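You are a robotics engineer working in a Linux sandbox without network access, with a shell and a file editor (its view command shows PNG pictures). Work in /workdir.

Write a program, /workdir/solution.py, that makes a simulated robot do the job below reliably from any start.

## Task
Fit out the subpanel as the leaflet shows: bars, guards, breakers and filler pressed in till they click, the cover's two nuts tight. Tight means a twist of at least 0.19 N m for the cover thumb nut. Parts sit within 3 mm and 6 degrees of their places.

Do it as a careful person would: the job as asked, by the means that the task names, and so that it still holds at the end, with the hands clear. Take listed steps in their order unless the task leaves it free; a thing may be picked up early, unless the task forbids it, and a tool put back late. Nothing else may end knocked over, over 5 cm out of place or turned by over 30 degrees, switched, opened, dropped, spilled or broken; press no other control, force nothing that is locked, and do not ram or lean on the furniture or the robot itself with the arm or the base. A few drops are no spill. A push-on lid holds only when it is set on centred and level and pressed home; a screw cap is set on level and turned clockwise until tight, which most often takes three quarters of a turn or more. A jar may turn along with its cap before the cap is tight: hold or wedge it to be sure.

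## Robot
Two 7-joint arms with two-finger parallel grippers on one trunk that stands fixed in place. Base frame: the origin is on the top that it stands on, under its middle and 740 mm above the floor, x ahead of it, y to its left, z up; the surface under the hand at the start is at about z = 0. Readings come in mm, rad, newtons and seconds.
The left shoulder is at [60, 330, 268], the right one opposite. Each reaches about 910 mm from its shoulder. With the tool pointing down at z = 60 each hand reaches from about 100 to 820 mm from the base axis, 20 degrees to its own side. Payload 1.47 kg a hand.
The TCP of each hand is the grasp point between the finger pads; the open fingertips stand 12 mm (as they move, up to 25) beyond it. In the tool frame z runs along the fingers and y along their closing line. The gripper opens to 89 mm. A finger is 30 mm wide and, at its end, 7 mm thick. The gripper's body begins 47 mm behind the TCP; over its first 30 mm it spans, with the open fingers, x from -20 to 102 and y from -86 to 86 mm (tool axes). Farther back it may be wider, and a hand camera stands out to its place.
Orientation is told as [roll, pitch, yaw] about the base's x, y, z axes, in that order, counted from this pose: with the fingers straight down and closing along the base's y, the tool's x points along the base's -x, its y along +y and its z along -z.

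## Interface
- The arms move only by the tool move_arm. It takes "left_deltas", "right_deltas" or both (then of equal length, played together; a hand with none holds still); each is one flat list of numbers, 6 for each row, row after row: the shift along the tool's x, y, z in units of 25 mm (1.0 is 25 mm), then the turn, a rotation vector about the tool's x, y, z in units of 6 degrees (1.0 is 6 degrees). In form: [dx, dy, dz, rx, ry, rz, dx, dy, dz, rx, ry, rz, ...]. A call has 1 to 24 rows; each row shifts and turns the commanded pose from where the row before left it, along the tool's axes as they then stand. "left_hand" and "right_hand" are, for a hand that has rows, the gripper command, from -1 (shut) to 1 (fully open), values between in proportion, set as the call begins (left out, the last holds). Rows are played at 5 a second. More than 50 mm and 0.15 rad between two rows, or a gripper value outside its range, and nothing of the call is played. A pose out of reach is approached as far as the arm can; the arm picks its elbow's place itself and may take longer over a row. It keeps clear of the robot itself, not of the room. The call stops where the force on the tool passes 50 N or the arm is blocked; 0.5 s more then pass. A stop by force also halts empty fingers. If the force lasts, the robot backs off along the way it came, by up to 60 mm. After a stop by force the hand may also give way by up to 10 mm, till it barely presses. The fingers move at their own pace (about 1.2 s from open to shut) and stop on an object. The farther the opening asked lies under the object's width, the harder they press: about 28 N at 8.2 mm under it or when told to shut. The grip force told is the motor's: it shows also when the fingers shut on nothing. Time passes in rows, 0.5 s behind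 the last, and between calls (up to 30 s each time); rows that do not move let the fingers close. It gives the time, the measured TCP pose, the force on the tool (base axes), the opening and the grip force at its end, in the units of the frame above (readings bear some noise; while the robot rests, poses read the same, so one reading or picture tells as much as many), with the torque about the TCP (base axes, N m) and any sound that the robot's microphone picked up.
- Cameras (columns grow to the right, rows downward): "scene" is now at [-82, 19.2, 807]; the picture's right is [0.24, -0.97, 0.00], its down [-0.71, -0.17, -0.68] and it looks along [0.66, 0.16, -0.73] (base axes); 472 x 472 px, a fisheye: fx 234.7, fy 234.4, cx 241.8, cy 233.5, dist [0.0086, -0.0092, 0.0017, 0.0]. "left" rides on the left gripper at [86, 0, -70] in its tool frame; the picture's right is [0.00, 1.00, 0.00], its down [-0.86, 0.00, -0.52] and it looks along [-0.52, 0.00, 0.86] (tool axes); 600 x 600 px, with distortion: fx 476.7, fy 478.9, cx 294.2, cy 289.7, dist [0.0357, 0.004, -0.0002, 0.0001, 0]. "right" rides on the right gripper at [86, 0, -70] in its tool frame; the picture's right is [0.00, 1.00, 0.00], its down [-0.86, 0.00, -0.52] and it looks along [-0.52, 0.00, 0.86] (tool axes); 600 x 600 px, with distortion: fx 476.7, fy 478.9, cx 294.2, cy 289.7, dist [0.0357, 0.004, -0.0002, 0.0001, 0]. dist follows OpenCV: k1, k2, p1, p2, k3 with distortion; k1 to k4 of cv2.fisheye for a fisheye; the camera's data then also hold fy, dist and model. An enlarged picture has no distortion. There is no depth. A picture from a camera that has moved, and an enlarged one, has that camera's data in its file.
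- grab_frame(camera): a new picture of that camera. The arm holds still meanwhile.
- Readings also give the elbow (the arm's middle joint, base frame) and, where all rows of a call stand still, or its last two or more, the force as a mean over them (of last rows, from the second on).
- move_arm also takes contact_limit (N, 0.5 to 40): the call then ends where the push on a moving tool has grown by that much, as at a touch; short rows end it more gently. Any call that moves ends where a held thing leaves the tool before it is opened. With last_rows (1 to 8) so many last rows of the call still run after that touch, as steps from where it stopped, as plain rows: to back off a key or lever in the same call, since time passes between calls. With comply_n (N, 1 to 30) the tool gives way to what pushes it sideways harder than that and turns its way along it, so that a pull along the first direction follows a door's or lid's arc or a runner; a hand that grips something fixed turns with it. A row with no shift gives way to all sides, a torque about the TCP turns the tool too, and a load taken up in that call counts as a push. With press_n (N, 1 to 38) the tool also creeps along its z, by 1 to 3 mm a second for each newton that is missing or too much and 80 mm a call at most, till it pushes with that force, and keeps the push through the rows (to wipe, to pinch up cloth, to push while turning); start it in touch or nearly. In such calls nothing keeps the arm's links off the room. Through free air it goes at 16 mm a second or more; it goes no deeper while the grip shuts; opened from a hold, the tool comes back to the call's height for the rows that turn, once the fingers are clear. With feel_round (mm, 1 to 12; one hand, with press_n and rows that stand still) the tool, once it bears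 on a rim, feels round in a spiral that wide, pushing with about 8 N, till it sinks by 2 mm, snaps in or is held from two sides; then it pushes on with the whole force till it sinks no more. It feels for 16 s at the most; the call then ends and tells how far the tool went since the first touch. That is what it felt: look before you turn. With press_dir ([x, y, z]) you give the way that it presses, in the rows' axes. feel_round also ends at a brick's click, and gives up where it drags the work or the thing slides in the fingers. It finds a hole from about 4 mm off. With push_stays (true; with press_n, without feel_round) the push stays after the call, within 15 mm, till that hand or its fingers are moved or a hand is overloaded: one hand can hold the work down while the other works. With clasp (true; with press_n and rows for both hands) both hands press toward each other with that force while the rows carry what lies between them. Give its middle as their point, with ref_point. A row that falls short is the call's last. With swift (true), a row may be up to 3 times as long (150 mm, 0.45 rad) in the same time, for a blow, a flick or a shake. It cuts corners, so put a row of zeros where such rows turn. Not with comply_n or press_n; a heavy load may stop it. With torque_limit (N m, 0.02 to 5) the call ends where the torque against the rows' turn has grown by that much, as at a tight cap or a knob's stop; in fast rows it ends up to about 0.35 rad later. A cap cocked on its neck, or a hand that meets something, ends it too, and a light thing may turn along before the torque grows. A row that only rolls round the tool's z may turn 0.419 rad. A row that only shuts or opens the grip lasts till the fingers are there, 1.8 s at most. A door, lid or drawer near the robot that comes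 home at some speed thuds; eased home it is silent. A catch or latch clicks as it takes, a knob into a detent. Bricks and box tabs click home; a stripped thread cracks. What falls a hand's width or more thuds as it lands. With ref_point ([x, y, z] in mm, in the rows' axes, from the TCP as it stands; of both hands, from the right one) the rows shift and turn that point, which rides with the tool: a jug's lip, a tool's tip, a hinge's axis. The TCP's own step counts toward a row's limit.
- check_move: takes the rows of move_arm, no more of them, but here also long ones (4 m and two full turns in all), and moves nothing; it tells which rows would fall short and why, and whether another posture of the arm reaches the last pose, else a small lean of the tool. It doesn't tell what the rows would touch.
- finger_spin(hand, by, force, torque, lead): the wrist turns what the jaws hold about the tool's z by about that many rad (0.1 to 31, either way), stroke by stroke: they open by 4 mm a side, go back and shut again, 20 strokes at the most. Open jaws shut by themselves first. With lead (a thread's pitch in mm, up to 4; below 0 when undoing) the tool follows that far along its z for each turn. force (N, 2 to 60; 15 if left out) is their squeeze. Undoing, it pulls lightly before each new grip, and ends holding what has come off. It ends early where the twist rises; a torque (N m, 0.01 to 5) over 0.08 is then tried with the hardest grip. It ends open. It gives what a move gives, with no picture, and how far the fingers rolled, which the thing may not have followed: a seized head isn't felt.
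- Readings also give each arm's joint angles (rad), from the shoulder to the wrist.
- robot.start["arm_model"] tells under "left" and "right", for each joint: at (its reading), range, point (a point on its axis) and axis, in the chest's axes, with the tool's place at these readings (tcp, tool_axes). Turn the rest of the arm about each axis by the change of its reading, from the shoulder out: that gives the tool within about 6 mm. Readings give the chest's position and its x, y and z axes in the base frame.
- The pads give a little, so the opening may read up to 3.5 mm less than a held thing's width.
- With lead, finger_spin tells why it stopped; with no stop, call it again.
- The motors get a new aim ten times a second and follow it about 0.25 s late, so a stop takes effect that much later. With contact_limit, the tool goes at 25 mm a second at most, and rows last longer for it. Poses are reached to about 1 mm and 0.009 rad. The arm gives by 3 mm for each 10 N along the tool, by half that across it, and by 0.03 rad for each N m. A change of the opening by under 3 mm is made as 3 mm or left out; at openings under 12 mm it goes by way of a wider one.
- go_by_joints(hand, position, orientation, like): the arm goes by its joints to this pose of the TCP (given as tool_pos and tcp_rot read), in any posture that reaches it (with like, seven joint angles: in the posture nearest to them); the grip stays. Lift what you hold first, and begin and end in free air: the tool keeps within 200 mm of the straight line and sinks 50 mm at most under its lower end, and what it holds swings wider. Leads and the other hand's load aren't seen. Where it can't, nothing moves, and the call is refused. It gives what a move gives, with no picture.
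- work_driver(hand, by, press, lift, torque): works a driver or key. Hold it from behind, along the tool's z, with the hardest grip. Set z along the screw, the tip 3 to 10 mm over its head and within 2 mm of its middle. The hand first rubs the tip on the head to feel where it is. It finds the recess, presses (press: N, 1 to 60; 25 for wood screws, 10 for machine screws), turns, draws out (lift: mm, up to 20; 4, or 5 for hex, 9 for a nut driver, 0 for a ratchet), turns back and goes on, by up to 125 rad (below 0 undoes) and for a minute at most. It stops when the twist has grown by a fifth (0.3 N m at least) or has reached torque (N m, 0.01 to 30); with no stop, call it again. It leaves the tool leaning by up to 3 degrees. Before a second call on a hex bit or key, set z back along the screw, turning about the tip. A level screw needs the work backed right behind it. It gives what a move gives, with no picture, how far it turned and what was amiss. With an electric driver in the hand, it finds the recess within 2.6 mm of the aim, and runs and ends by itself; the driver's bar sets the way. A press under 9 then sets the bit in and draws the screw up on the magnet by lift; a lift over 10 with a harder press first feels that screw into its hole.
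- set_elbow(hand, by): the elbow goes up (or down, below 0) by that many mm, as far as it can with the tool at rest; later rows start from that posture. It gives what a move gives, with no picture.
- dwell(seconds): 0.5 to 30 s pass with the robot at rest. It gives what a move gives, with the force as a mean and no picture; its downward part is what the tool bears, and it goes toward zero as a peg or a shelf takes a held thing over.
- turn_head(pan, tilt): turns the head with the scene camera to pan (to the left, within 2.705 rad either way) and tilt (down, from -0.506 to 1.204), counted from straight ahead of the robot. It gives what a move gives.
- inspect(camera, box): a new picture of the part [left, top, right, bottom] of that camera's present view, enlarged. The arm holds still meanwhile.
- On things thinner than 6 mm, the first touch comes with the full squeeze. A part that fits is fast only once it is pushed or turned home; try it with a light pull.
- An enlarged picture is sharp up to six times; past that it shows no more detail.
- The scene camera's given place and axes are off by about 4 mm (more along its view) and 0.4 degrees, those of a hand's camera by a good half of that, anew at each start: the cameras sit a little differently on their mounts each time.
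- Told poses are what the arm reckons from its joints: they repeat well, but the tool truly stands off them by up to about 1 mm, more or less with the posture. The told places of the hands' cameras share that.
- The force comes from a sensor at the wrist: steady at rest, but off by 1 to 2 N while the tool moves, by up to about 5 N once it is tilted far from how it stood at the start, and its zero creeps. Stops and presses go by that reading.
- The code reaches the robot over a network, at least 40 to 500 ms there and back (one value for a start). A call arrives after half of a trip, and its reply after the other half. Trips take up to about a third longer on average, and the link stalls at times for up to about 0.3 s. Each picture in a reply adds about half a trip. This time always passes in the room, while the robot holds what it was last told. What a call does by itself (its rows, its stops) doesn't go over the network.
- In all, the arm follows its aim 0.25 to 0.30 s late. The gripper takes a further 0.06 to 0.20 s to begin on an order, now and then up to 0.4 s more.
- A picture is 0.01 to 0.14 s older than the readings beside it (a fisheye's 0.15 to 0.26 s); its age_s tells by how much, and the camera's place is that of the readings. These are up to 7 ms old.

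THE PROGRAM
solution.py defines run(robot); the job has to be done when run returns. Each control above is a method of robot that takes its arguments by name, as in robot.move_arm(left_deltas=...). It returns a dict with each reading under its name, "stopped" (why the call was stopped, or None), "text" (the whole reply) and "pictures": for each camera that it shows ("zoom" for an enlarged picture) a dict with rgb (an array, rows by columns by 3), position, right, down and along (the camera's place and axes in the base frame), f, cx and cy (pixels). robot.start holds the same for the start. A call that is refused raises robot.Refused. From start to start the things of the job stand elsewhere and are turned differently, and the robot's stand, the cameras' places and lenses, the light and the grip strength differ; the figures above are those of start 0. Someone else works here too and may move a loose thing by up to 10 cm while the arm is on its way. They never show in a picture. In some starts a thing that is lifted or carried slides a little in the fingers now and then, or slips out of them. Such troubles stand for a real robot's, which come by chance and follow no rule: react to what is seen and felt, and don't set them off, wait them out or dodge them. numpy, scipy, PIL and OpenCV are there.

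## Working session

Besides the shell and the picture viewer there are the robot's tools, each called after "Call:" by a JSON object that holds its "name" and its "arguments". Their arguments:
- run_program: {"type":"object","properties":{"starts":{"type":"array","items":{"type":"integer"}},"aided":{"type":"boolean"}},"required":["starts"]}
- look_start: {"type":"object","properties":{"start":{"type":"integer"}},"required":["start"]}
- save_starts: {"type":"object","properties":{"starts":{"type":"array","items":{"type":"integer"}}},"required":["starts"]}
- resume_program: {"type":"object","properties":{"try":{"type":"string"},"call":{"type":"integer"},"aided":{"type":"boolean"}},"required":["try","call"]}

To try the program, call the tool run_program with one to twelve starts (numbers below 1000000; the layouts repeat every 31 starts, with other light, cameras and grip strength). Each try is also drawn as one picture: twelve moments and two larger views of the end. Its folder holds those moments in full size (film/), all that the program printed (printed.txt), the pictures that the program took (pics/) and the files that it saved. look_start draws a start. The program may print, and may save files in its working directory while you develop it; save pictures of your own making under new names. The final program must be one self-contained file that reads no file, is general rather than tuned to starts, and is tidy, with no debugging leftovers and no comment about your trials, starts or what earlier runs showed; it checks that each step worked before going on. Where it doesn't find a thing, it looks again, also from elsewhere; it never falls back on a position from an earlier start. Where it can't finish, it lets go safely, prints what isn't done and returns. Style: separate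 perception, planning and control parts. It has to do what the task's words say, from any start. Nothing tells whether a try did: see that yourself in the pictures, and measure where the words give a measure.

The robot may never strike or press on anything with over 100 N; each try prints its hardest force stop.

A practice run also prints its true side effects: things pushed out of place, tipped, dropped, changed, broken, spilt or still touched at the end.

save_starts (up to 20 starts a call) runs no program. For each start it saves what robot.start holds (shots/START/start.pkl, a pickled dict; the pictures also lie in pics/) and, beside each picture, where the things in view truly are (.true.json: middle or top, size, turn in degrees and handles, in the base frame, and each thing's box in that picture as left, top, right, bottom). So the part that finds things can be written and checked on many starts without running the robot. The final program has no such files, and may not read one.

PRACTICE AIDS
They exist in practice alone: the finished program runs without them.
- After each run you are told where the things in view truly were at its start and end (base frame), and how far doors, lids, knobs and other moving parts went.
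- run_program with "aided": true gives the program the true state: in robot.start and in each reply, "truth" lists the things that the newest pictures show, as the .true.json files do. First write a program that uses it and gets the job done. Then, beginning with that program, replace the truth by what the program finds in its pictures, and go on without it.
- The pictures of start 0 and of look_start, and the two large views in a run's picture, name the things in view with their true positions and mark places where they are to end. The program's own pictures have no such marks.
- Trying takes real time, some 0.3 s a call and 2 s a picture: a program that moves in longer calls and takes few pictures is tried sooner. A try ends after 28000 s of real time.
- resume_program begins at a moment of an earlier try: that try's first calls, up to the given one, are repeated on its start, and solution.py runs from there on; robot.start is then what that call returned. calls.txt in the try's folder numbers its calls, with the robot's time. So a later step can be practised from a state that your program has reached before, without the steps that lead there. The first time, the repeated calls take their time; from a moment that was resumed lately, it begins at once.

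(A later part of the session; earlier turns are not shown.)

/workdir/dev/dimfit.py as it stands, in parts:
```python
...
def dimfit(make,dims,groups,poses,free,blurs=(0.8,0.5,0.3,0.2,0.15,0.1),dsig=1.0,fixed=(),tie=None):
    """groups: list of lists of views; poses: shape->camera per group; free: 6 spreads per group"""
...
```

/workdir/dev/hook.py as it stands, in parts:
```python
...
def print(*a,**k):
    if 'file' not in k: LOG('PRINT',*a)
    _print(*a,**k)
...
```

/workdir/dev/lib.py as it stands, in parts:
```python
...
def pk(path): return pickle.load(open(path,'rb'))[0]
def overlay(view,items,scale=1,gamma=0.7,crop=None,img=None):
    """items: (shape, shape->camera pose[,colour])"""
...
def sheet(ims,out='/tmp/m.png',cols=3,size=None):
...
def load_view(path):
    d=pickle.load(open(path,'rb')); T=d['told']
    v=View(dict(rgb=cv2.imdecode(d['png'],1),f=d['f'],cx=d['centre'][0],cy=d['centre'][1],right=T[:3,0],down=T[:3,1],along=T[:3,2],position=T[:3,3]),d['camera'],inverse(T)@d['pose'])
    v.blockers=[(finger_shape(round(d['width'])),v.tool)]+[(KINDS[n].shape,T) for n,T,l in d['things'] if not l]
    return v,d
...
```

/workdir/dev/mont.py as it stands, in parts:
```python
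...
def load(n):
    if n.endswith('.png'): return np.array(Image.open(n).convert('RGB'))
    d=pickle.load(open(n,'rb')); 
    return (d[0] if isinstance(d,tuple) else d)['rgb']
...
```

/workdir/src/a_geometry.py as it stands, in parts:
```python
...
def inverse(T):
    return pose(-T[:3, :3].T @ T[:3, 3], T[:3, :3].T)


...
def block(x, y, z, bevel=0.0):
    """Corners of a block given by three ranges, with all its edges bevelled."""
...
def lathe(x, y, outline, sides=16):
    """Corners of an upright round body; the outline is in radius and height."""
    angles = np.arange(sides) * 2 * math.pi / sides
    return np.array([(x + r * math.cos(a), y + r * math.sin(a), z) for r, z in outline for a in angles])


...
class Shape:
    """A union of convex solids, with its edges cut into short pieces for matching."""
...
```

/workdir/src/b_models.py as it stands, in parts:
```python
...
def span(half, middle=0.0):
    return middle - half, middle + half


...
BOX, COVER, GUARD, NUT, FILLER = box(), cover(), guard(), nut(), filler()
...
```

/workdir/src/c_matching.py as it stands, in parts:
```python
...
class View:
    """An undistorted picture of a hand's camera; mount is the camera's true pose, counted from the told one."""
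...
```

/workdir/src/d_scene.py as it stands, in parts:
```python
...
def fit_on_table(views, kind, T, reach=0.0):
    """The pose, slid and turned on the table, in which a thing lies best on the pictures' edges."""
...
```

```bash
cd /workdir; cat dev/build.py dev/hook.py dev/lib.py dev/t_plan.py dev/exp6.py dev/data.py; ls runs; ls shots | head -40
```

```text
"""build.py [final | dev [state.pkl] [extra.py]]"""
import sys,glob,zlib,base64,ast
s=''.join(open(f).read() for f in sorted(glob.glob('/workdir/src/*.py')))
if sys.argv[1]!='final':
    s+=open('/workdir/dev/hook.py').read()
    for a in sys.argv[2:]:
        s+='\nRESUME=%r\n'%base64.b64encode(zlib.compress(open(a,'rb').read())).decode() if a.endswith('.pkl') else open(a).read()
ast.parse(s); open('/workdir/solution.py','w').write(s)

# ---------------- development hooks (never in the final file)
import pickle,time,base64,zlib,os
np.set_printoptions(precision=2,suppress=True,linewidth=200)
_log=open('log.txt','w'); _G=dict(n=0,clock=0,truth={},t0=time.time(),job=None)
def LOG(*a): print(f"[{_G['n']} {_G['clock']:.0f}s {time.time()-_G['t0']:.0f}]",*a,file=_log,flush=True)
def SAY(*a): LOG(*a); _print(*a)
_print=print
def print(*a,**k):
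    if 'file' not in k: LOG('PRINT',*a)
    _print(*a,**k)
def six(T): return np.append(T[:3,3],rotvec(T)/DEG)
class Spy:
    def __init__(s,r): s._r=r; s.start=r.start; s.Refused=r.Refused
    def __getattr__(s,name):
        f=getattr(s._r,name)
        def g(**k):
            _G['n']+=1
            t0=time.time()
            try: rep=f(**k)
            except s._r.Refused as e: LOG('  REFUSED',name,str(e)[:150]); raise
            e=_G.setdefault('T',{}).setdefault(name,[0,0]); e[0]+=1; e[1]+=time.time()-t0
            _G['clock']=rep.get('clock',_G['clock'])
            t=rep.get('truth')
            if t: _G['truth']=t['things'] if isinstance(t,dict) else t
            side=k.get('hand') or ('left' if 'left_deltas' in k else 'right')
            if name=='check_move':
                if 'every row' not in rep['text']: LOG('  check',rep['text'][:200].replace('\n',' '))
            elif name!='inspect':
                extra={a:v for a,v in rep.items() if not a.startswith(('left_','right_','chest','head','stop')) and 'joints allow' not in a and a not in('text','pictures','truth','clock','arm_model') and v is not None}
                opts={a:v for a,v in k.items() if not a.endswith('deltas') and a not in('hand','position','orientation','like')}
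                if opts or extra or rep['stopped']:
                    LOG('  ',name,side[0],{a:round(v,2) if isinstance(v,float) else v for a,v in opts.items()},'p',np.array(rep[side+'_tool_pos']),'F',np.array(rep[side+'_ft_force']),'M',np.array(rep[side+'_torque']),'w',rep[side+'_width'],extra or '',(rep['stopped'] or '')[:90])
            return rep
        return g
def draw_match(tag,match):
    views=list({id(t[0]):t[0] for t in match.terms}.values())
    for j,v in enumerate(views):
        im=cv2.resize((255*(v.rgb/255.)**0.65).astype('uint8'),None,fx=1.5,fy=1.5,interpolation=cv2.INTER_CUBIC)
        for (view,sh,place),e,fit in zip(match.terms,match.edges,getattr(match,'fits',[])):
            if view is not v: continue
            T=place(match.x); i=e.index
            a=(v.pixels(apply(T,sh.middle[i]-0.4*sh.half[i]))+.5)*1.5-.5; b=(v.pixels(apply(T,sh.middle[i]+0.4*sh.half[i]))+.5)*1.5-.5
            for p,q,f in zip(a,b,fit): cv2.line(im,tuple((p*16).astype(int)),tuple((q*16).astype(int)),(0,255,255) if f>0.4 else (255,60,200),1,cv2.LINE_AA,4)
        cv2.imwrite(f"o{_G['n']:04d}_{tag}{j or ''}.jpg",im[...,::-1],[1,80])
def keep(tag,view,**k):
    pickle.dump(dict(png=cv2.imencode('.png',view.rgb)[1],f=view.f,centre=view.centre,told=view.told,pose=view.pose,camera=view.camera,
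        things=[(t.kind.name,t.pose,t.loose) for t in _G['job'].world.things],width=_G['job'].body.arms[view.camera].width,truth=_G['truth'],**k),open(f"k{_G['n']:04d}_{tag}.pkl",'wb'))
def wrapf(name,after,owner=None):
    f=getattr(owner,name) if owner else globals()[name]
    def g(*a,**k):
        r=f(*a,**k); after(r,*a,**k); return r
    if owner: setattr(owner,name,g)
    else: globals()[name]=g
def _hand(r,view,kind,held,reach):
    LOG(' in hand',kind.name,six(shift(z=-15)@r[0]@inverse(held)@shift(z=15)),'sup %.2f seen %.0f'%(r[1].support,r[1].seen),r[1].doubt[:3]); draw_match('hand',r[1]); keep('hand',view,kind=kind.name,held=held)
wrapf('fit_in_hand',_hand)
def _box(r,view,things,about): LOG(' box fit',r[1].x*[1,1,1,1e3,1e3,1e3],'sup %.2f seen %.0f'%(r[1].support,r[1].seen)); draw_match('box',r[1])
wrapf('fit_box',_box)
def _cal(r,views,things): LOG(' calib',r[2].x*[1,1,1e3,1,1,1,1e3,1e3,1e3],'sup %.2f'%r[2].support,len(views),r[2].doubt[:6]); draw_match('cal',r[2])
wrapf('calibrate',_cal)
def _tab(r,views,kind,T,reach=0):
    import sys
    if sys._getframe(2).f_code.co_name=='pick':
        LOG(' pregrasp',kind.name,r[1].x*[1,1,1/DEG],'sup %.2f seen %.0f'%(r[1].support,r[1].seen)); draw_match('pre',r[1]); keep('pre',views[0],kind=kind.name,T=T)
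wrapf('fit_on_table',_tab)
def _id(r,finder,at,kinds,*a,**k):
    LOG(' identify',r and '%.2f %s rest %d'%(r[0],r[1].kind.name,r[1].kind.rest_of(r[1].pose)),finder.view.ground(at,10)[:2]); keep('id',finder.view,at=at,mat=finder.mat,found=r and (r[0],r[1].kind.name,r[1].pose))
wrapf('identify',_id,Finder)
def _ex(r,s,thing):
    near=min(_G['truth'],key=lambda o:norm(np.array(o['centre'])-r.middle),default=None)
    LOG(' examined',r.kind.name,'rest',r.kind.rest_of(r.pose),r.middle,near and (near['name'],near['centre'],near['tilt']))
wrapf('examine',_ex,Scout)
def _lean(T): return math.degrees(math.atan2(T[2,0],-T[2,2]))
_pick=Job.pick
def pick(s,arm,thing,m):
    LOG('MOVE',thing.kind.name,m.side,'final' if m.final else 'rest %d'%thing.kind.rest_of(m.goal),'lean %.0f>%.0f w %.0f/%.0f'%(_lean(thing.pose@m.grip.tool),_lean(m.goal@m.grip.tool),m.grip.width,m.opening),'to',m.goal[:3,3]); _pick(s,arm,thing,m)
Job.pick=pick
KINDS={k.name:k for k in PARTS+[BOX,COVER,LEAFLET,COLUMN,MAST]}
def state(job,robot):
    w=job.world
    return dict(things=[(t.kind.name,t.pose,t.loose,t in w.fitted) for t in w.things],maps=[np.packbits(m) for m in(w.clear,w.strange,w.table)],mats=w.mats,todo=len(job.todo),refused=job.planner.refused,
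        arms={k:(a.mount,a.calibrated,a.aim) for k,a in job.body.arms.items()},start={k:v for k,v in robot.start.items() if k in('arm_model','chest position')},n=_G['n'])
def restore(job,d):
    w=job.world; w.things[:]=[Thing(KINDS[n],T,l) for n,T,l,_ in d['things']]; w.fitted=[t for t,e in zip(w.things,d['things']) if e[3]]; w.box=[t for t in w.things if t.kind is BOX][0]
    w.clear,w.strange,w.table=[np.unpackbits(m).reshape(w.clear.shape)>0 for m in d['maps']]; w.mats=d['mats']; job.todo=job.todo[len(job.todo)-d['todo']:]; job.planner.refused=d['refused']
    if hasattr(job,'body'):
        for k,a in job.body.arms.items(): a.mount,a.calibrated,aim=d['arms'][k]; a.aim=aim if norm(aim[:3,3]-a.tool[:3,3])<3 else a.tool
_adv=Job.advance
def advance(s,step,*a):
    LOG('STEP',step.name); pickle.dump(state(s,_G['robot']),open(f"s{_G['n']:04d}.pkl",'wb')); return _adv(s,step,*a)
Job.advance=advance
RESUME=None
def run(robot):
    d=RESUME and pickle.loads(zlib.decompress(base64.b64decode(RESUME)))
    robot=_G['robot']=Spy(robot)
    if d: robot.start={**robot.start,**d['start']}; _G['n']=d['n']
    job=_G['job']=Job(robot)
    try:
        if d: restore(job,d); job.work()
        else: job.run()
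    finally:
        LOG('END',{k:(v[0],round(v[1]/v[0],1)) for k,v in _G.get('T',{}).items()},'cpu %.0f'%time.process_time()); _print('left',len(job.todo),'calls',_G['n'],'clock',_G['clock'],'real %.0f'%(time.time()-_G['t0']))
import glob,pickle,sys,os,time
sys.path.insert(0,'/workdir/dev')
def load_src(g,upto='z'):
    for f in sorted(glob.glob('/workdir/src/*.py')):
        if os.path.basename(f)[0]<=upto: exec(compile(open(f).read(),f,'exec'),g)
load_src(globals(),os.environ.get('UPTO','z'))
np.set_printoptions(precision=2,suppress=True,linewidth=200)
def pk(path): return pickle.load(open(path,'rb'))[0]
def overlay(view,items,scale=1,gamma=0.7,crop=None,img=None):
    """items: (shape, shape->camera pose[,colour])"""
    im=(255*(view.rgb/255.)**gamma).astype('uint8') if img is None else img
    im=cv2.resize(im,None,fx=scale,fy=scale,interpolation=cv2.INTER_CUBIC)
    for it in items:
        sh,T=it[:2]; col=it[2] if len(it)>2 else (0,255,255)
        i=sh.visible(inverse(T)[:3,3])
        i=i[~view.blocked(apply(view.pose@T,sh.middle[i]))]
        a=(view.pixels(apply(T,sh.middle[i]-0.55*sh.half[i]))+.5)*scale-.5; b=(view.pixels(apply(T,sh.middle[i]+0.55*sh.half[i]))+.5)*scale-.5
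        for p,q in zip(a,b):
            if max(abs(p).max(),abs(q).max())<2e4: cv2.line(im,tuple((p*16).astype(int)),tuple((q*16).astype(int)),col,1,cv2.LINE_AA,4)
    if crop is not None:
        x0,y0,x1,y1=[int(max(0,v*scale)) for v in crop]; im=im[y0:y1,x0:x1]
    return im
def sheet(ims,out='/tmp/m.png',cols=3,size=None):
    from PIL import Image
    size=size or max(max(i.shape[:2]) for i in ims)
    W=Image.new('RGB',(size*min(cols,len(ims)),size*((len(ims)+cols-1)//cols)))
    for k,a in enumerate(ims):
        if a.size==0: continue
        im=Image.fromarray(np.ascontiguousarray(a)); s=size/max(im.size)
        if abs(s-1)>1e-3: im=im.resize((max(1,int(im.size[0]*s)),max(1,int(im.size[1]*s))),Image.LANCZOS)
        W.paste(im,(size*(k%cols),size*(k//cols)))
    W.save(out)
def text(im,s,y=12):
    im=np.ascontiguousarray(im); cv2.putText(im,s,(3,y),0,0.42,(0,0,0),3); cv2.putText(im,s,(3,y),0,0.42,(255,255,0),1); return im
def edge_offsets(match,shape,names=None,minn=3):
    """per model edge, the 3d displacement which the pictures ask for"""
    rows={}
    for e,(view,sh,place) in zip(match.edges,match.terms):
        if sh is not shape or not len(e.at): continue
        T=place(match.x); J=np.stack([(e.moved(T@pose(a*0.01))-e.moved(T))*100 for a in np.eye(3)],1)
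        like=e.likeness(e.moved(T),0.5); k=like.argmax(1)
        for i in range(len(k)):
            if like[i,k[i]]>0.1: rows.setdefault(int(sh.edge[e.index[i],0]),[]).append((J[i],e.offset[i,k[i]]-e.moved(T)[i],1/(0.1+e.pixel[i])))
    for n,r in sorted(rows.items()):
        if len(r)<minn: continue
        J=np.array([a[0] for a in r]);o=np.array([a[1] for a in r]);w=np.array([a[2] for a in r])
        ww=w.copy()
        for _ in range(8):
            d=np.linalg.solve((J*ww[:,None]**2).T@J+np.eye(3)*1.0,(J*ww[:,None]**2).T@o); ww=w/np.sqrt(1+((J@d-o)/0.15)**2)
        m=shape.edge[:,0]==n; mid=shape.middle[m].mean(0); ax=np.abs(shape.half[m][0]).argmax()
        print('xyz'[ax],'mid',mid,'len %.0f'%(2*norm(shape.half[m]).sum()),'n',len(r),'d',d,'rms %.2f'%np.median(np.abs(J@d-o)))
KINDS={k.name:k for k in PARTS+[BOX,COVER,LEAFLET,COLUMN,MAST]}
def load_state(path):
    d=pickle.load(open(path,'rb')); w=World([Thing(KINDS[n],T,l) for n,T,l,_ in d['things']]); w.fitted=[t for t,e in zip(w.things,d['things']) if e[3]]; w.box=[t for t in w.things if t.kind is BOX][0]
    w.clear,w.strange,w.table=[np.unpackbits(m).reshape(w.clear.shape)>0 for m in d['maps']]; w.mats=d['mats']
    P=Planner(d['start'],w); P.refused=d['refused']; return w,P,leaflet_steps()[-d['todo']:],d
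def draw_world(w):
    im=np.zeros(w.clear.shape+(3,),np.uint8); im[w.table]=(70,70,70); im[w.clear]=(60,120,60); im[w.strange]=(255,0,0)
    for th in w.things:
        for so in th.kind.shape.solids: stamp(im,apply(th.pose,so),(255,255,0) if th.loose else (150,150,255))
    return im[::-1,::-1].copy()
def load_view(path):
    d=pickle.load(open(path,'rb')); T=d['told']
    v=View(dict(rgb=cv2.imdecode(d['png'],1),f=d['f'],cx=d['centre'][0],cy=d['centre'][1],right=T[:3,0],down=T[:3,1],along=T[:3,2],position=T[:3,3]),d['camera'],inverse(T)@d['pose'])
    v.blockers=[(finger_shape(round(d['width'])),v.tool)]+[(KINDS[n].shape,T) for n,T,l in d['things'] if not l]
    return v,d
def lean(T): return math.degrees(math.atan2(T[2,0],-T[2,2]))
import sys; sys.path.insert(0,'/workdir/dev')
from lib import *
def simulate(w,P,steps):
    out=[]
    for step in steps:
        c=w.of_kind(step.kind)
        if not c: out.append('no '+step.name); continue
        th=min(c,key=lambda t:norm(t.middle-w.box.middle)); t0=time.process_time(); d=[]; at=th.middle
        for _ in range(5):
            m=next(P.moves(th,step),None)
            if m is None: d.append('FAIL(%d,%d r%d)'%(*th.middle[:2],th.kind.rest_of(th.pose))); break
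            if m.final: d.append('F' if m.side=='left' else 'Fr'); break
            d.append('%s%d:%.0f>%.0f/w%.0f'%('' if m.side=='left' else 'R',th.kind.rest_of(m.goal),lean(th.pose@m.grip.tool),lean(m.goal@m.grip.tool),m.grip.width)); th.pose=m.goal
        th.pose=w.box.pose@step.seat; th.loose=False; w.clear|=(norm(CELLS-at[:2])<th.kind.radius*(0.8 if th.kind is COVER else 1))&w.table
        dt=time.process_time()-t0
        if d!=['F'] or dt>3: out.append(step.kind.name[:3]+'['+' '.join(d)+']'+('%.0fs'%dt if dt>3 else ''))
    return out
if __name__=='__main__':
  for f in sys.argv[1:]:
    w,P,steps,_=load_state(f); print(f.split('/')[-2],*simulate(w,P,steps),flush=True)
_work=Job.work
def work(job):
    x=_G['robot'].start['pictures']['left']['position'][0]
    v={333:[0,1,2],276:[4,5,7],262:[10,11,12,13]}[round(x)]
    job.todo=[job.todo[k] for k in v]
    if x<300:
        job.body.arms['left'].calibrated=False; job.body.arms['left'].mount=np.eye(4)
    while job.todo:
        ok=job.do(job.todo[0]); job.todo.pop(0)
        if job.body.load: break
Job.work=work
def _seat(r,job,arm,step,move):
    arm.rise(60); v=job.scout.view(arm); cv2.imwrite(f"o{_G['n']:04d}_done.jpg",(255*(v.rgb[...,::-1]/255.)**0.65).astype('uint8'))
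    c=apply(job.world.box.pose@step.seat,step.kind.middle); o=min(_G['truth'],key=lambda o:norm(np.array(o['centre'])-c)); SAY('SEATED',step.name,arm.clicked,c,o['name'],o['centre'],o['tilt'],o['yaw'])
wrapf('seat',_seat,Job)
def _spin(r,arm,*a,**k): LOG(arm.text[:600].replace('\n',' | '))
wrapf('spin',_spin,Arm)
import pickle,io,numpy as np
from PIL import Image
def unpack(p):
    p=dict(p); p['rgb']=np.array(Image.open(io.BytesIO(p.pop('png')))); return p
def survey(s):
    d=pickle.load(open(f'/workdir/data/survey{s}.pkl','rb'))
    tr={}
    for r in d['out']:
        r['pic']=unpack(r['pic'])
        t=r['truth']; t=t['things'] if isinstance(t,dict) else t
        for o in t or []: tr[(o['name'],tuple(o['centre']))]=o
    d['truth']=list(tr.values()); d['by']={r['tag']:r for r in d['out']}
    return d
002_start1
004_start3
005_start3
006_start3
007_start5
008_start0
008_start1
008_start10
008_start11
008_start2
008_start3
008_start4
008_start5
008_start6
008_start7
008_start8
008_start9
009_start12
009_start13
009_start14
009_start15
009_start16
009_start17
009_start18
009_start19
009_start20
009_start21
010_start22
010_start23
010_start24
010_start25
010_start26
010_start27
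010_start28
010_start29
010_start30
011_start3
012_start3
013_start3
014_start3
015_start17
016_start3
017_start3
018_start3
018_start34
018_start65
019_start3
019_start34
019_start65
0
1
10
11
12
13
14
15
16
17
18
19
2
20
21
22
23
24
25
26
27
28
29
3
30
4
5
6
7
8
9
```

```bash
cd /workdir; for s in 3 34 65; do echo == $s; cat runs/019_start$s/log.txt | cut -c1-230; done; ls runs/019_start3
```

```text
== 3
[73 0s 0] STEP ground bar
[76 18s 36] MOVE ground bar left rest 1 lean 0>0 w 16/30 to [143.84 -86.19   6.5 ]
[80 24s 46]    move_arm l {'left_hand': -0.33} p [481.9  36.9  98.6] F [-0.2  0.1 -0.1] M [-0.02 -0.02  0.  ] w 29.9  
[81 27s 50]    move_arm l {'contact_limit': 8} p [482.   37.2  47.4] F [-0.2  0.   0. ] M [ 0.   -0.01  0.  ] w 29.9  
[82 27s 53]  pregrasp ground bar [ 1.33 -0.21  0.  ] sup 0.63 seen 56
[84 30s 57]    move_arm l {'contact_limit': 8} p [483.6  37.2  27.9] F [-0.2 -0.1  0. ] M [ 0.02 -0.03  0.  ] w 29.9  
[85 32s 60]    move_arm l {'left_hand': -0.91} p [483.5  37.2  28. ] F [0.  0.1 0.1] M [-0.02  0.01  0.  ] w 16.1  
[89 42s 80]    move_arm l {'contact_limit': 8} p [147.9 -72.5  40.4] F [ 0.   0.2 -0.3] M [-0.03  0.    0.  ] w 16.1  
[90 42s 83]  in hand ground bar [ 1.36 -0.18 -2.17  0.06  0.45 -0.27] sup 0.79 seen 42 [0.37 0.11 0.54]
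[92 45s 89]    move_arm l {'contact_limit': 3} p [147.8 -71.1  28.6] F [-0.2  0.1  0.4] M [-0.03 -0.03  0.  ] w 16.1  stopped in row 5 (left hand): the force on the tool changed by as much as was asked; the c
[93 46s 91]    move_arm l {'left_hand': -0.33} p [147.8 -71.1  28.5] F [-0.2  0.1  0. ] M [-0.02 -0.02  0.  ] w 29.9  
[94 48s 93] STEP ground bar
[94 48s 103] MOVE ground bar left rest 2 lean -7>83 w 16/30 to [ 170.19 -156.16   36.  ]
[98 61s 122]    move_arm l {'left_hand': -0.33} p [ 157.3 -106.8   82.2] F [0.1 0.3 0. ] M [-0.05  0.03  0.01] w 29.9  
[99 63s 125]    move_arm l {'contact_limit': 8} p [ 157.1 -106.5   50.2] F [0.1 0.4 0.1] M [-0.06  0.02  0.01] w 29.9  
[100 63s 127]  pregrasp ground bar [-1.39  1.44  0.01] sup 0.61 seen 50
[102 67s 132]    move_arm l {'contact_limit': 8} p [ 155.9 -104.8   30.4] F [0.1 0.1 0.2] M [-0.03  0.03  0.01] w 29.9  
[103 68s 135]    move_arm l {'left_hand': -0.91} p [ 155.8 -104.8   30.5] F [0.  0.2 0. ] M [-0.03  0.02  0.01] w 16.1  
[106 73s 148]   REFUSED go_by_joints it found no way there; nothing moved
[106 73s 148] PRINT ground bar: the robot refused a move: it found no way there; nothing moved
[106 73s 148] END {'go_by_joints': (8, 5.6), 'check_move': (3, 0.6), 'move_arm': (18, 3.9), 'inspect': (3, 2.3)} cpu 23
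== 34
[73 0s 0] STEP main breaker
[87 35s 73]  calib [ -0.7    2.25 -10.4    1.56  -0.1   -2.78   1.69  -3.75   8.97] sup 0.67 4 [0.02 0.01 0.   0.28 0.18 0.05]
[87 35s 73] MOVE main breaker left rest 0 lean -23>67 w 72/86 to [600. 412.   0.]
[90 45s 87]    move_arm l {'left_hand': 0.93} p [460.3 169.8  92.7] F [ 0.7 -0.1  0.3] M [0.01 0.09 0.02] w 86.0  
[91 46s 89]    move_arm l {'contact_limit': 8} p [460.5 170.3  78.3] F [0.3 0.2 0.6] M [-0.05  0.03  0.03] w 86.0  
[92 46s 91]  pregrasp main breaker [0.18 0.23 0.18] sup 0.57 seen 164
[94 50s 96]    move_arm l {'contact_limit': 8} p [460.1 170.8  50.1] F [0.4 1.  0.3] M [-0.14  0.05  0.05] w 86.0  
[95 51s 99]    move_arm l {'left_hand': 0.35} p [460.1 170.9  50.4] F [0.8 0.3 0.4] M [-0.02 -0.02  0.02] w 72.0  
[101 65s 134]    move_arm l {'contact_limit': 8} p [600. 436.  42.] F [-2.2  0.  -3.8] M [-0.14 -0.12  0.31] w 72.0  
[102 65s 137]  in hand main breaker [ 2.41  0.96 -1.93  0.1  -0.05  0.28] sup 0.82 seen 160 [0.11 0.07 0.1 ]
[104 69s 146]    move_arm l {'contact_limit': 3} p [601.5 435.3  27. ] F [-1.7  0.  -1.4] M [-0.12 -0.22  0.33] w 72.0  stopped in row 7 (left hand): the force on the tool changed by as much as was asked; the c
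[105 71s 149]    move_arm l {'left_hand': 0.93} p [601.4 435.3  27. ] F [-2.2  0.2 -1.2] M [-0.17 -0.13  0.31] w 85.5  
[106 72s 152] STEP main breaker
[106 72s 153] MOVE main breaker left final lean 0>0 w 9/23 to [332.01  37.26  19.  ]
[111 84s 174]    move_arm l {'left_hand': -0.48} p [597.6 412.2 137.9] F [0.2 0.5 0.2] M [-0.07  0.03  0.01] w 22.8  
[112 86s 178]    move_arm l {'contact_limit': 8} p [597.3 412.  108.7] F [0.  0.3 0.6] M [-0.03  0.01  0.  ] w 22.8  
[113 86s 180]  pregrasp main breaker [ 3.14 -1.92 -0.29] sup 0.68 seen 159
[115 89s 186]    move_arm l {'contact_limit': 8} p [600.3 410.2  90.3] F [-0.2  0.2  0.3] M [-0.03 -0.02  0.  ] w 22.8  
[116 90s 191]    move_arm l {'left_hand': -1.0} p [600.2 410.2  90.5] F [-0.3  0.7  0.8] M [-0.11  0.07  0.02] w 8.8  
[122 104s 236]    move_arm l {'contact_limit': 8} p [334.6  37.2 128.7] F [ 0.2  0.1 -2.4] M [-0.02  0.03  0.01] w 8.8  
[123 104s 239]  in hand main breaker [ 0.1   0.96 -1.21  0.07  0.07  0.37] sup 0.64 seen 152 [0.16 0.09 0.22]
[123 104s 239]  box fit [-1.58 -0.53  0.56 -1.34 -1.12 -0.23] sup 0.72 seen 502
[125 108s 250]    move_arm l {'contact_limit': 4} p [333.4  37.  110. ] F [ 0.1 -1.3 -1.9] M [-0.12  0.05  0.01] w 8.8  stopped in row 8 (left hand): the force on the tool changed by as much as was asked; the c
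[126 111s 257]    move_arm l {'press_n': 20} p [333.4  36.3 108.5] F [-8.3  4.3 17.7] M [0.15 0.2  0.12] w 9.2 {'heard': 'snap'} 
[127 114s 264]    move_arm l {'left_hand': -0.66} p [333.4  36.3 108.5] F [0.2 0.1 0.2] M [-0.02  0.04  0.02] w 14.4  
[130 117s 272] SEATED main breaker True [332.01  37.26  55.5 ] main breaker [330.0, 36.0, 55.0] 0 -90.0
[130 117s 272] STEP blue breaker in bay 3
[130 117s 275] MOVE blue breaker left rest 0 lean 52>-38 w 72/86 to [440. 284.   0.]
[134 127s 291]    move_arm l {'left_hand': 0.93} p [448.2 282.6 152.6] F [ 0.   1.3 -1.2] M [-0.12 -0.13 -0.15] w 85.5  
[135 132s 298]    move_arm l {'contact_limit': 8} p [448.  282.   54.3] F [ 0.2  1.  -1. ] M [-0.08 -0.09 -0.1 ] w 85.5  
[136 132s 300]  pregrasp blue breaker [ 0.59 -0.26 -0.53] sup 0.64 seen 138
[138 136s 306]    move_arm l {'contact_limit': 8} p [448.7 281.7  28.3] F [ 0.1  1.  -1.2] M [-0.09 -0.13 -0.12] w 85.5  
[139 137s 309]    move_arm l {'left_hand': 0.35} p [448.5 281.7  28.4] F [-0.5  1.2  1.1] M [-0.01  0.02 -0.1 ] w 72.0  
[145 151s 346]    move_arm l {'contact_limit': 8} p [452.3 295.7  43.8] F [-1.1  0.2 -0.6] M [ 0.02 -0.17  0.1 ] w 72.0  
[146 151s 350]  in hand blue breaker [ 1.54  0.94 -0.86  0.03  0.11  0.1 ] sup 0.82 seen 117 [0.17 0.09 0.17]
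[148 155s 358]    move_arm l {'contact_limit': 3} p [451.  295.3  33. ] F [-0.7  0.2  0.7] M [ 0.   -0.13  0.05] w 72.0  stopped in row 5 (left hand): the force on the tool changed by as much as was asked; the c
[149 156s 361]    move_arm l {'left_hand': 0.93} p [450.3 295.   32.9] F [-0.5 -0.2  0.4] M [ 0.06 -0.09  0.03] w 86.4  
[150 158s 363] STEP blue breaker in bay 3
[150 158s 364] MOVE blue breaker left final lean 0>0 w 9/23 to [331.78  -0.84  19.  ]
[154 164s 380]    move_arm l {'left_hand': -0.48} p [438.4 285.6 102.6] F [0.5 0.4 0.5] M [-0.05  0.08  0.02] w 23.2  
[155 166s 383]    move_arm l {'contact_limit': 8} p [438.2 285.9 108.7] F [0.4 0.5 0.4] M [-0.07  0.06  0.  ] w 23.2  
[156 166s 385]  pregrasp blue breaker [-0.47 -1.22 -0.59] sup 0.65 seen 131
[158 169s 392]    move_arm l {'contact_limit': 8} p [437.9 284.5  90.1] F [0.5 0.4 0.6] M [-0.05  0.07  0.01] w 23.2  
[159 170s 396]    move_arm l {'left_hand': -1.0} p [437.9 284.5  90.3] F [0.5 0.2 0.7] M [-0.03  0.08  0.02] w 8.8  
[163 177s 423]    move_arm l {'contact_limit': 8} p [334.4  -1.  185.5] F [ 0.   0.  -0.3] M [0.   0.   0.02] w 8.8  
[164 177s 426]  in hand blue breaker [ 0.39  0.87 -1.61 -0.12  0.15  0.3 ] sup 0.71 seen 122 [0.25 0.11 0.28]
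[164 177s 426]  box fit [-1.12 -0.55  0.42 -0.75  0.98 -0.16] sup 0.70 seen 756
[166 185s 454]    move_arm l {'contact_limit': 4} p [334.2  -1.3 114.5] F [ 0.   0.  -0.2] M [-0.04 -0.02  0.02] w 8.8  
[167 186s 459]    move_arm l {'contact_limit': 4} p [334.2  -1.4 109.7] F [0.1 0.3 1.2] M [-0.05  0.09  0.01] w 8.8  stopped in row 3 (left hand): the force on the tool changed by as much as was asked; the c
[168 189s 470]    move_arm l {'press_n': 20} p [335.7  -2.7 109.3] F [-2.9  4.  18.2] M [0.23 0.21 0.01] w 9.2  
[169 192s 482]    move_arm l {'press_n': 38} p [333.4  -2.6 107.6] F [-13.   11.7  36.6] M [0.16 0.4  0.07] w 9.2 {'heard': 'snap'} 
[170 195s 491]    move_arm l {'left_hand': -0.66} p [333.3  -2.5 107.8] F [0.3 0.1 1.1] M [-0.04  0.    0.  ] w 15.5  
[171 198s 499] PRINT blue breaker in bay 3: a move fell short: 
[171 198s 499] STEP blue breaker in bay 3
[173 205s 520]    move_arm l {'left_hand': 1.0} p [ 69.6 180.8 207.4] F [0.5 0.6 0.4] M [-0.08  0.03  0.07] w 88.8  
[175 205s 532]  identify 0.71 blue breaker rest 1 [ 40.76 200.91]
[175 205s 532]  examined blue breaker rest 1 [ 40.91 201.02  12.  ] ('blue-handled breaker', [39.0, 201.0, 12.0], 90)
[175 205s 539] MOVE blue breaker left rest 1 lean 45>45 w 72/86 to [ 135.61 -145.75   12.  ]
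[179 223s 577]    move_arm l {'left_hand': 0.93} p [ 51.1 191.4  74.4] F [0.4 1.  0.6] M [-0.14 -0.01  0.12] w 86.0  
[180 224s 581]    move_arm l {'contact_limit': 8} p [ 51.9 192.   54.8] F [0.5 1.  0.4] M [-0.13  0.02  0.12] w 86.0  
[181 224s 583]  pregrasp blue breaker [ 0.42 -0.61  0.08] sup 0.69 seen 153
[183 228s 590]    move_arm l {'contact_limit': 8} p [ 52.  190.9  29.7] F [0.3 0.9 0.8] M [-0.15 -0.04  0.1 ] w 86.0  
[184 230s 594]    move_arm l {'left_hand': 0.35} p [ 51.8 191.1  29.7] F [0.2 1.  0.9] M [-0.18 -0.06  0.1 ] w 72.0  
[189 241s 625]    move_arm l {'contact_limit': 8} p [ 116.1 -156.9   40.2] F [-1.3  0.5 -0.7] M [-0.03 -0.19  0.14] w 72.0  
[190 241s 627]  in hand blue breaker [ 0.86  1.02 -0.35 -0.53  0.14  0.24] sup 0.81 seen 141 [0.14 0.07 0.12]
[192 245s 634]    move_arm l {'contact_limit': 3} p [ 117.2 -157.6   29.8] F [-1.   0.5  0.6] M [-0.09 -0.16  0.14] w 72.0  stopped in row 6 (left hand): the force on the tool changed by as much as was asked; the c
[193 246s 638]    move_arm l {'left_hand': 0.93} p [ 117.2 -157.6   29.8] F [-1.2  0.5  0.6] M [-0.02 -0.18  0.13] w 86.4  
[194 248s 640] STEP blue breaker in bay 3
[194 248s 643] MOVE blue breaker left rest 0 lean -23>67 w 72/86 to [  72. -180.    0.]
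[199 258s 659]    move_arm l {'left_hand': 0.93} p [ 107.8 -161.8  107.3] F [0.5 1.1 0.3] M [-0.16  0.09 -0.04] w 86.4  
[200 261s 664]    move_arm l {'contact_limit': 8} p [ 107.3 -161.8   52.4] F [0.5 0.9 0.4] M [-0.15  0.08 -0.03] w 86.4  
[201 261s 666]  pregrasp blue breaker [1.52 1.23 0.64] sup 0.54 seen 134
[203 264s 671]    move_arm l {'contact_limit': 8} p [ 109.1 -160.4   30.4] F [0.3 1.2 0.4] M [-0.18  0.06 -0.04] w 86.4  
[204 266s 675]    move_arm l {'left_hand': 0.35} p [ 109.  -160.3   30.8] F [0.3 1.8 1.3] M [-0.24  0.02 -0.04] w 72.0  
[205 268s 681]    move_arm l {} p [ 109.3 -160.8  126. ] F [ 0.4  0.7 -0.8] M [-0.1   0.07 -0.02] w 72.0 {'left hand out of reach, approached as far as the arm can': 'row 4 (row 4: the arm would meet the other arm; short by 5.0 mm
[205 268s 681] PRINT blue breaker in bay 3: a move fell short: 
[205 268s 681] END {'go_by_joints': (33, 6.3), 'inspect': (18, 2.4), 'check_move': (11, 0.9), 'move_arm': (70, 5.3)} cpu 45
== 65
[73 0s 0] STEP cover
[85 27s 58]  calib [-0.12  1.27 -6.32 -1.13  3.5   0.81  4.5  -3.67  0.82] sup 0.65 4 [0.02 0.01 0.   0.27 0.18 0.05]
[85 27s 59] MOVE cover left final lean 0>0 w 12/26 to [329.3  -39.64  66.  ]
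[89 42s 78]    move_arm l {'left_hand': -0.42} p [ 276.4 -325.8   67.3] F [ 0.2 -0.1  0.2] M [0.03 0.03 0.01] w 26.0  
[90 43s 81]    move_arm l {'contact_limit': 8} p [ 276.3 -325.6   57.5] F [0.  0.1 0.4] M [-0.01  0.    0.01] w 26.0  
[91 43s 82]  pregrasp cover [ 1.82  1.36 -0.06] sup 0.39 seen 109
[93 46s 86]    move_arm l {'contact_limit': 8} p [ 277.9 -324.3   32.2] F [0.2 0.1 0.3] M [-0.01  0.04  0.02] w 26.0  
[94 48s 89]    move_arm l {'left_hand': -1.0} p [ 277.8 -324.2   32.2] F [0.1 0.  0.5] M [-0.18  0.12 -0.05] w 12.0  
[99 56s 109]    move_arm l {'contact_limit': 8} p [285.  -40.1 121.9] F [ 1.4 -1.7 -2.3] M [-0.06  0.04 -0.01] w 12.0  stopped in row 3 (left hand): the force on the tool changed by as much as was asked; the c
[100 57s 111] PRINT cover: something is in the way
[100 57s 111] END {'go_by_joints': (12, 5.3), 'inspect': (5, 1.5), 'check_move': (2, 0.8), 'move_arm': (8, 3.0)} cpu 13
calls.txt
film
film.png
k0082_pre.pkl
k0090_hand.pkl
k0100_pre.pkl
log.txt
o0082_pre.jpg
o0090_hand.jpg
o0100_pre.jpg
pics
printed.txt
s0073.pkl
s0094.pkl
solution.py
```

View /workdir/start0/pics/000_scene.png

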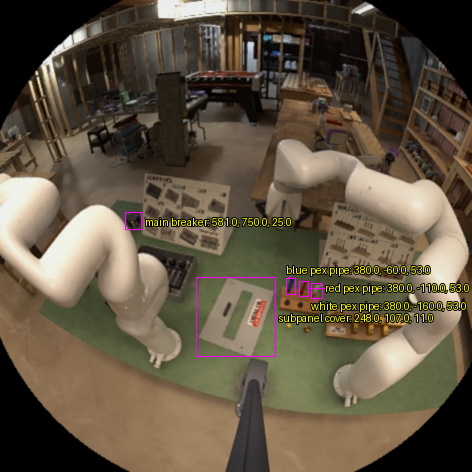

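```bash
cd /workdir; sed -n 93,102p runs/019_start34/calls.txt | cut -c1-420; echo; sed -n 51,58p runs/019_start34/calls.txt | cut -c1-300; ls runs/019_start34/pics | tail -30 | tr '\n' ' '
```

```text
93 184.9 s move_arm
94 186.5 s move_arm
95 189.3 s move_arm
96 192.1 s move_arm
97 195.0 s move_arm
98 197.8 s move_arm
99 203.2 s go_by_joints
100 205.1 s move_arm
101 205.4 s inspect
102 206.7 s inspect

51 105.8 s move_arm
52 108.4 s move_arm
53 111.2 s move_arm
54 113.7 s move_arm
55 115.1 s move_arm
56 116.7 s move_arm
57 117.0 s inspect
58 122.9 s go_by_joints
019_zoom.json 019_zoom.png 025_zoom.json 025_zoom.png 039_zoom.json 039_zoom.png 053_zoom.json 053_zoom.png 066_zoom.json 066_zoom.png 074_zoom.json 074_zoom.png 082_zoom.json 082_zoom.png 094_zoom.json 094_zoom.png 105_zoom.json 105_zoom.png 114_zoom.json 114_zoom.png 127_zoom.json 127_zoom.png 128_zoom.json 128_zoom.png 135_zoom.json 135_zoom.png 145_zoom.json 145_zoom.png 158_zoom.json 158_zoom.png 
```

```bash
cd /workdir; export OMP_NUM_THREADS=1 OPENBLAS_NUM_THREADS=1; cat dev/dimfit.py | head -40; ls runs/006_start3 runs/019_start65; python3 - <<'E'
import sys; sys.path.insert(0,'dev')
from lib import *
v,d=load_view('runs/019_start65/k0091_pre.pkl')
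print([o for o in d['truth'] if 'cover' in o['name']])
c=pickle.load(open('runs/006_start3/cover0.pkl','rb')); print(type(c), len(c), c[0].keys() if isinstance(c,(list,tuple)) else c.keys())
ims=[overlay(v,[])]
for k in range(3):
    p=pk(f'runs/006_start3/cover{k}.pkl'); ims.append(overlay(View(p),[]))
sheet(ims,cols=2,size=600)
E
```

```text
from lib import *
from scipy.spatial import cKDTree
def dimfit(make,dims,groups,poses,free,blurs=(0.8,0.5,0.3,0.2,0.15,0.1),dsig=1.0,fixed=(),tie=None):
    """groups: list of lists of views; poses: shape->camera per group; free: 6 spreads per group"""
    names=[k for k in dims if k not in fixed]; d0=dict(dims); dims=dict(dims); poses=list(poses); G=len(groups); nd=len(names); acc=np.zeros((G,6))
    for blur in blurs:
        S=make(dims); tree=None; D=[]
        for k in names:
            S2=make(dict(dims,**{k:dims[k]+0.01})); j=cKDTree(S2.middle).query(S.middle)[1]; dd=(S2.middle[j]-S.middle)*100; dd[norm(dd)>10]=0; D.append(dd)
        D=np.array(D); E=[]
        for g,vs in enumerate(groups):
            for v in vs:
                T=poses[g]; e=Edges(v,S,T,4*blur+1)
                if not len(e.at): continue
                J3=np.stack([e.moved(T@pose(a*0.01))*100 for a in np.eye(3)],1)
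                J=np.zeros((len(e.at),nd+6*G)); J[:,:nd]=np.einsum('knc,nc->nk',D[:,e.index],J3)
                for i,a in enumerate(np.eye(6)*1e-4): J[:,nd+6*g+i]=e.moved(T@nudge(a))*1e4
                E.append((e,J))
        pr=np.concatenate([np.full(nd,dsig),np.tile(free,G)]); cur=np.concatenate([[dims[k]-d0[k] for k in names],acc.ravel()])
        step=np.zeros(len(pr))
        for _ in range(10):
            N=np.diag(1/pr**2); b=-cur/pr**2
            for e,J in E:
                like=e.likeness(J@step,blur); like*=(e.weight/(like.sum(1)+0.1)/(0.1**2+e.pixel**2)*0.1)[:,None]
                N+=J.T@(J*like.sum(1)[:,None]); b=b+J.T@(like*e.offset).sum(1)
            step=np.linalg.solve(N,b)
        for i,k in enumerate(names): dims[k]+=step[i]
        for g in range(G): poses[g]=poses[g]@nudge(step[nd+6*g:nd+6*g+6]); acc[g]+=step[nd+6*g:nd+6*g+6]
        sup=sum(e.weight@e.likeness(J@step,0.15).max(1) for e,J in E)/sum(e.weight.sum() for e,J in E)
    sd=np.sqrt(np.diag(np.linalg.inv(N)))
    print('support %.2f'%sup,' '.join(f'{k}={dims[k]:.2f}({sd[i]:.2f})' for i,k in enumerate(names)))
    return dims,poses,acc
runs/006_start3:
blue0.pkl
blue1.pkl
blue2.pkl
blue3.pkl
box0.pkl
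box0_0.pkl
box0_1.pkl
box0_2.pkl
box0_3.pkl
box1.pkl
box1_0.pkl
box1_1.pkl
box1_2.pkl
box1_3.pkl
box2.pkl
box2_0.pkl
box2_1.pkl
box2_2.pkl
box2_3.pkl
box3.pkl
box3_0.pkl
box3_1.pkl
box3_2.pkl
box3_3.pkl
box4.pkl
box4_0.pkl
box4_1.pkl
box4_2.pkl
box4_3.pkl
calls.txt
cover0.pkl
cover1.pkl
cover2.pkl
film
film.png
gf0.pkl
gf1.pkl
gf2.pkl
gf3.pkl
guard0.pkl
guard1.pkl
guard2.pkl
guard3.pkl
main0.pkl
main1.pkl
main2.pkl
main3.pkl
neutral0.pkl
neutral1.pkl
neutral2.pkl
neutral3.pkl
nut0.pkl
nut1.pkl
nut2.pkl
nut3.pkl
pics
printed.txt
red0.pkl
red1.pkl
red2.pkl
red3.pkl
solution.py

runs/019_start65:
calls.txt
film
film.png
k0091_pre.pkl
log.txt
o0085_cal.jpg
o0085_cal1.jpg
o0085_cal2.jpg
o0085_cal3.jpg
o0091_pre.jpg
pics
printed.txt
s0073.pkl
solution.py
[{'name': 'subpanel cover', 'centre': [287.0, -370.0, 11.0], 'size': [274.0, 194.0, 22.0], 'yaw': -168.0, 'tilt': 0, 'foot_top_z': [0.0, 22.0]}, {'name': 'cover thumb nut', 'centre': [250.0, 312.0, 7.0], 'size': [22.0, 22.0, 14.0], 'yaw': -10.0, 'tilt': 0, 'foot_top_z': [0.0, 14.0]}]
<class 'tuple'> 3 dict_keys(['position', 'right', 'down', 'along', 'f', 'cx', 'cy', 'age_s', 'rgb'])
```

View /tmp/m.png

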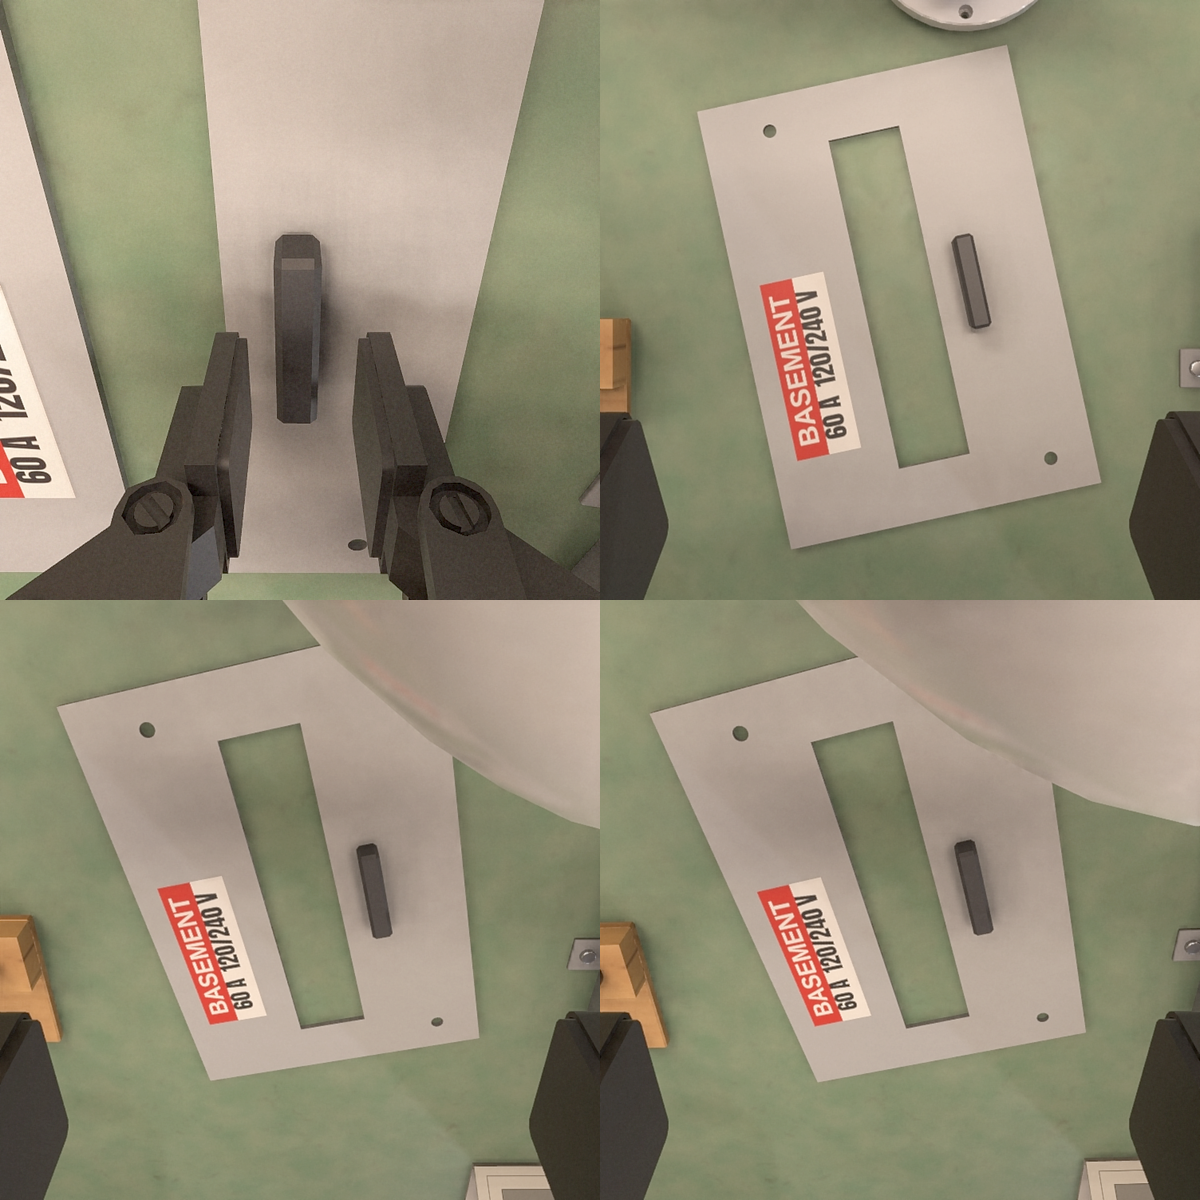

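```bash
cd /workdir; export OMP_NUM_THREADS=1 OPENBLAS_NUM_THREADS=1; cat > /tmp/cf.py <<'E'
import sys; sys.path.insert(0,'/workdir/dev')
from dimfit import *
v,d=load_view('runs/019_start65/k0091_pre.pkl')
views=[v]+[View(pk(f'runs/006_start3/cover{k}.pkl')) for k in range(2)]
def make(D):
    g=lambda k:D[k]
    plate=[block(span(137),(g('wy1'),97),(0,g('t'))),block(span(137),(-97,g('wy0')),(0,g('t'))),block((-137,g('wx0')),(g('wy0'),g('wy1')),(0,g('t'))),block((g('wx1'),137),(g('wy0'),g('wy1')),(0,g('t')))]
    handle=block(span(g('hl'),g('hx')),span(6,g('hy')),(g('t'),22),1.2)
    holes=[lathe(g(a),g(b),[(g('r'),g('t'))],12) for a,b in(('x1','y1'),('x2','y2'))]
    marks=[(ring[k-1],ring[k],Z) for ring in holes for k in range(12)]
    return Shape(plate+[handle],5.0,marks)
D=dict(wy1=22.2,wy0=-22.2,wx0=-103,wx1=103,t=2,hl=27,hx=0,hy=-44,r=4,x1=116,y1=56,x2=-116,y2=-70)
poses=[]
for w in views:
    T,m=fit_on_table([w],COVER,d['T'],12); T,m=fit_on_table([w],COVER,T,4); print(m.support, T[:3,3]); poses.append(inverse(w.pose)@T)
D,poses,acc=dimfit(make,D,[[w] for w in views],poses,[3,3,3,.01,.01,.01],blurs=(1.5,1.0,0.8,0.5,0.3,0.2,0.15),dsig=2.0,fixed=('t',))
print(acc)
S=make(D)
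sheet([overlay(w,[(S,T)],1.5) for w,T in zip(views[:2],poses)],cols=2)
E
python3 /tmp/cf.py
```

```text
0.4278444214976859 [ 292.92 -365.94    0.  ]
0.5988113169950832 [ 285.79 -371.83    0.  ]
0.546716869536057 [ 286.57 -372.11    0.  ]
support 0.74 wy1=22.31(0.26) wy0=-22.13(0.26) wx0=-102.96(0.53) wx1=102.85(0.46) hl=27.94(0.62) hx=1.85(0.69) hy=-44.10(0.30) r=4.09(0.50) x1=116.02(0.86) y1=56.03(0.88) x2=-115.83(0.93) y2=-69.92(0.98)
[[ 4.99  1.6   3.32 -0.   -0.   -0.  ]
 [ 0.69 -0.01  2.45  0.   -0.    0.  ]
 [ 0.54 -0.45  1.97  0.   -0.   -0.  ]]
```

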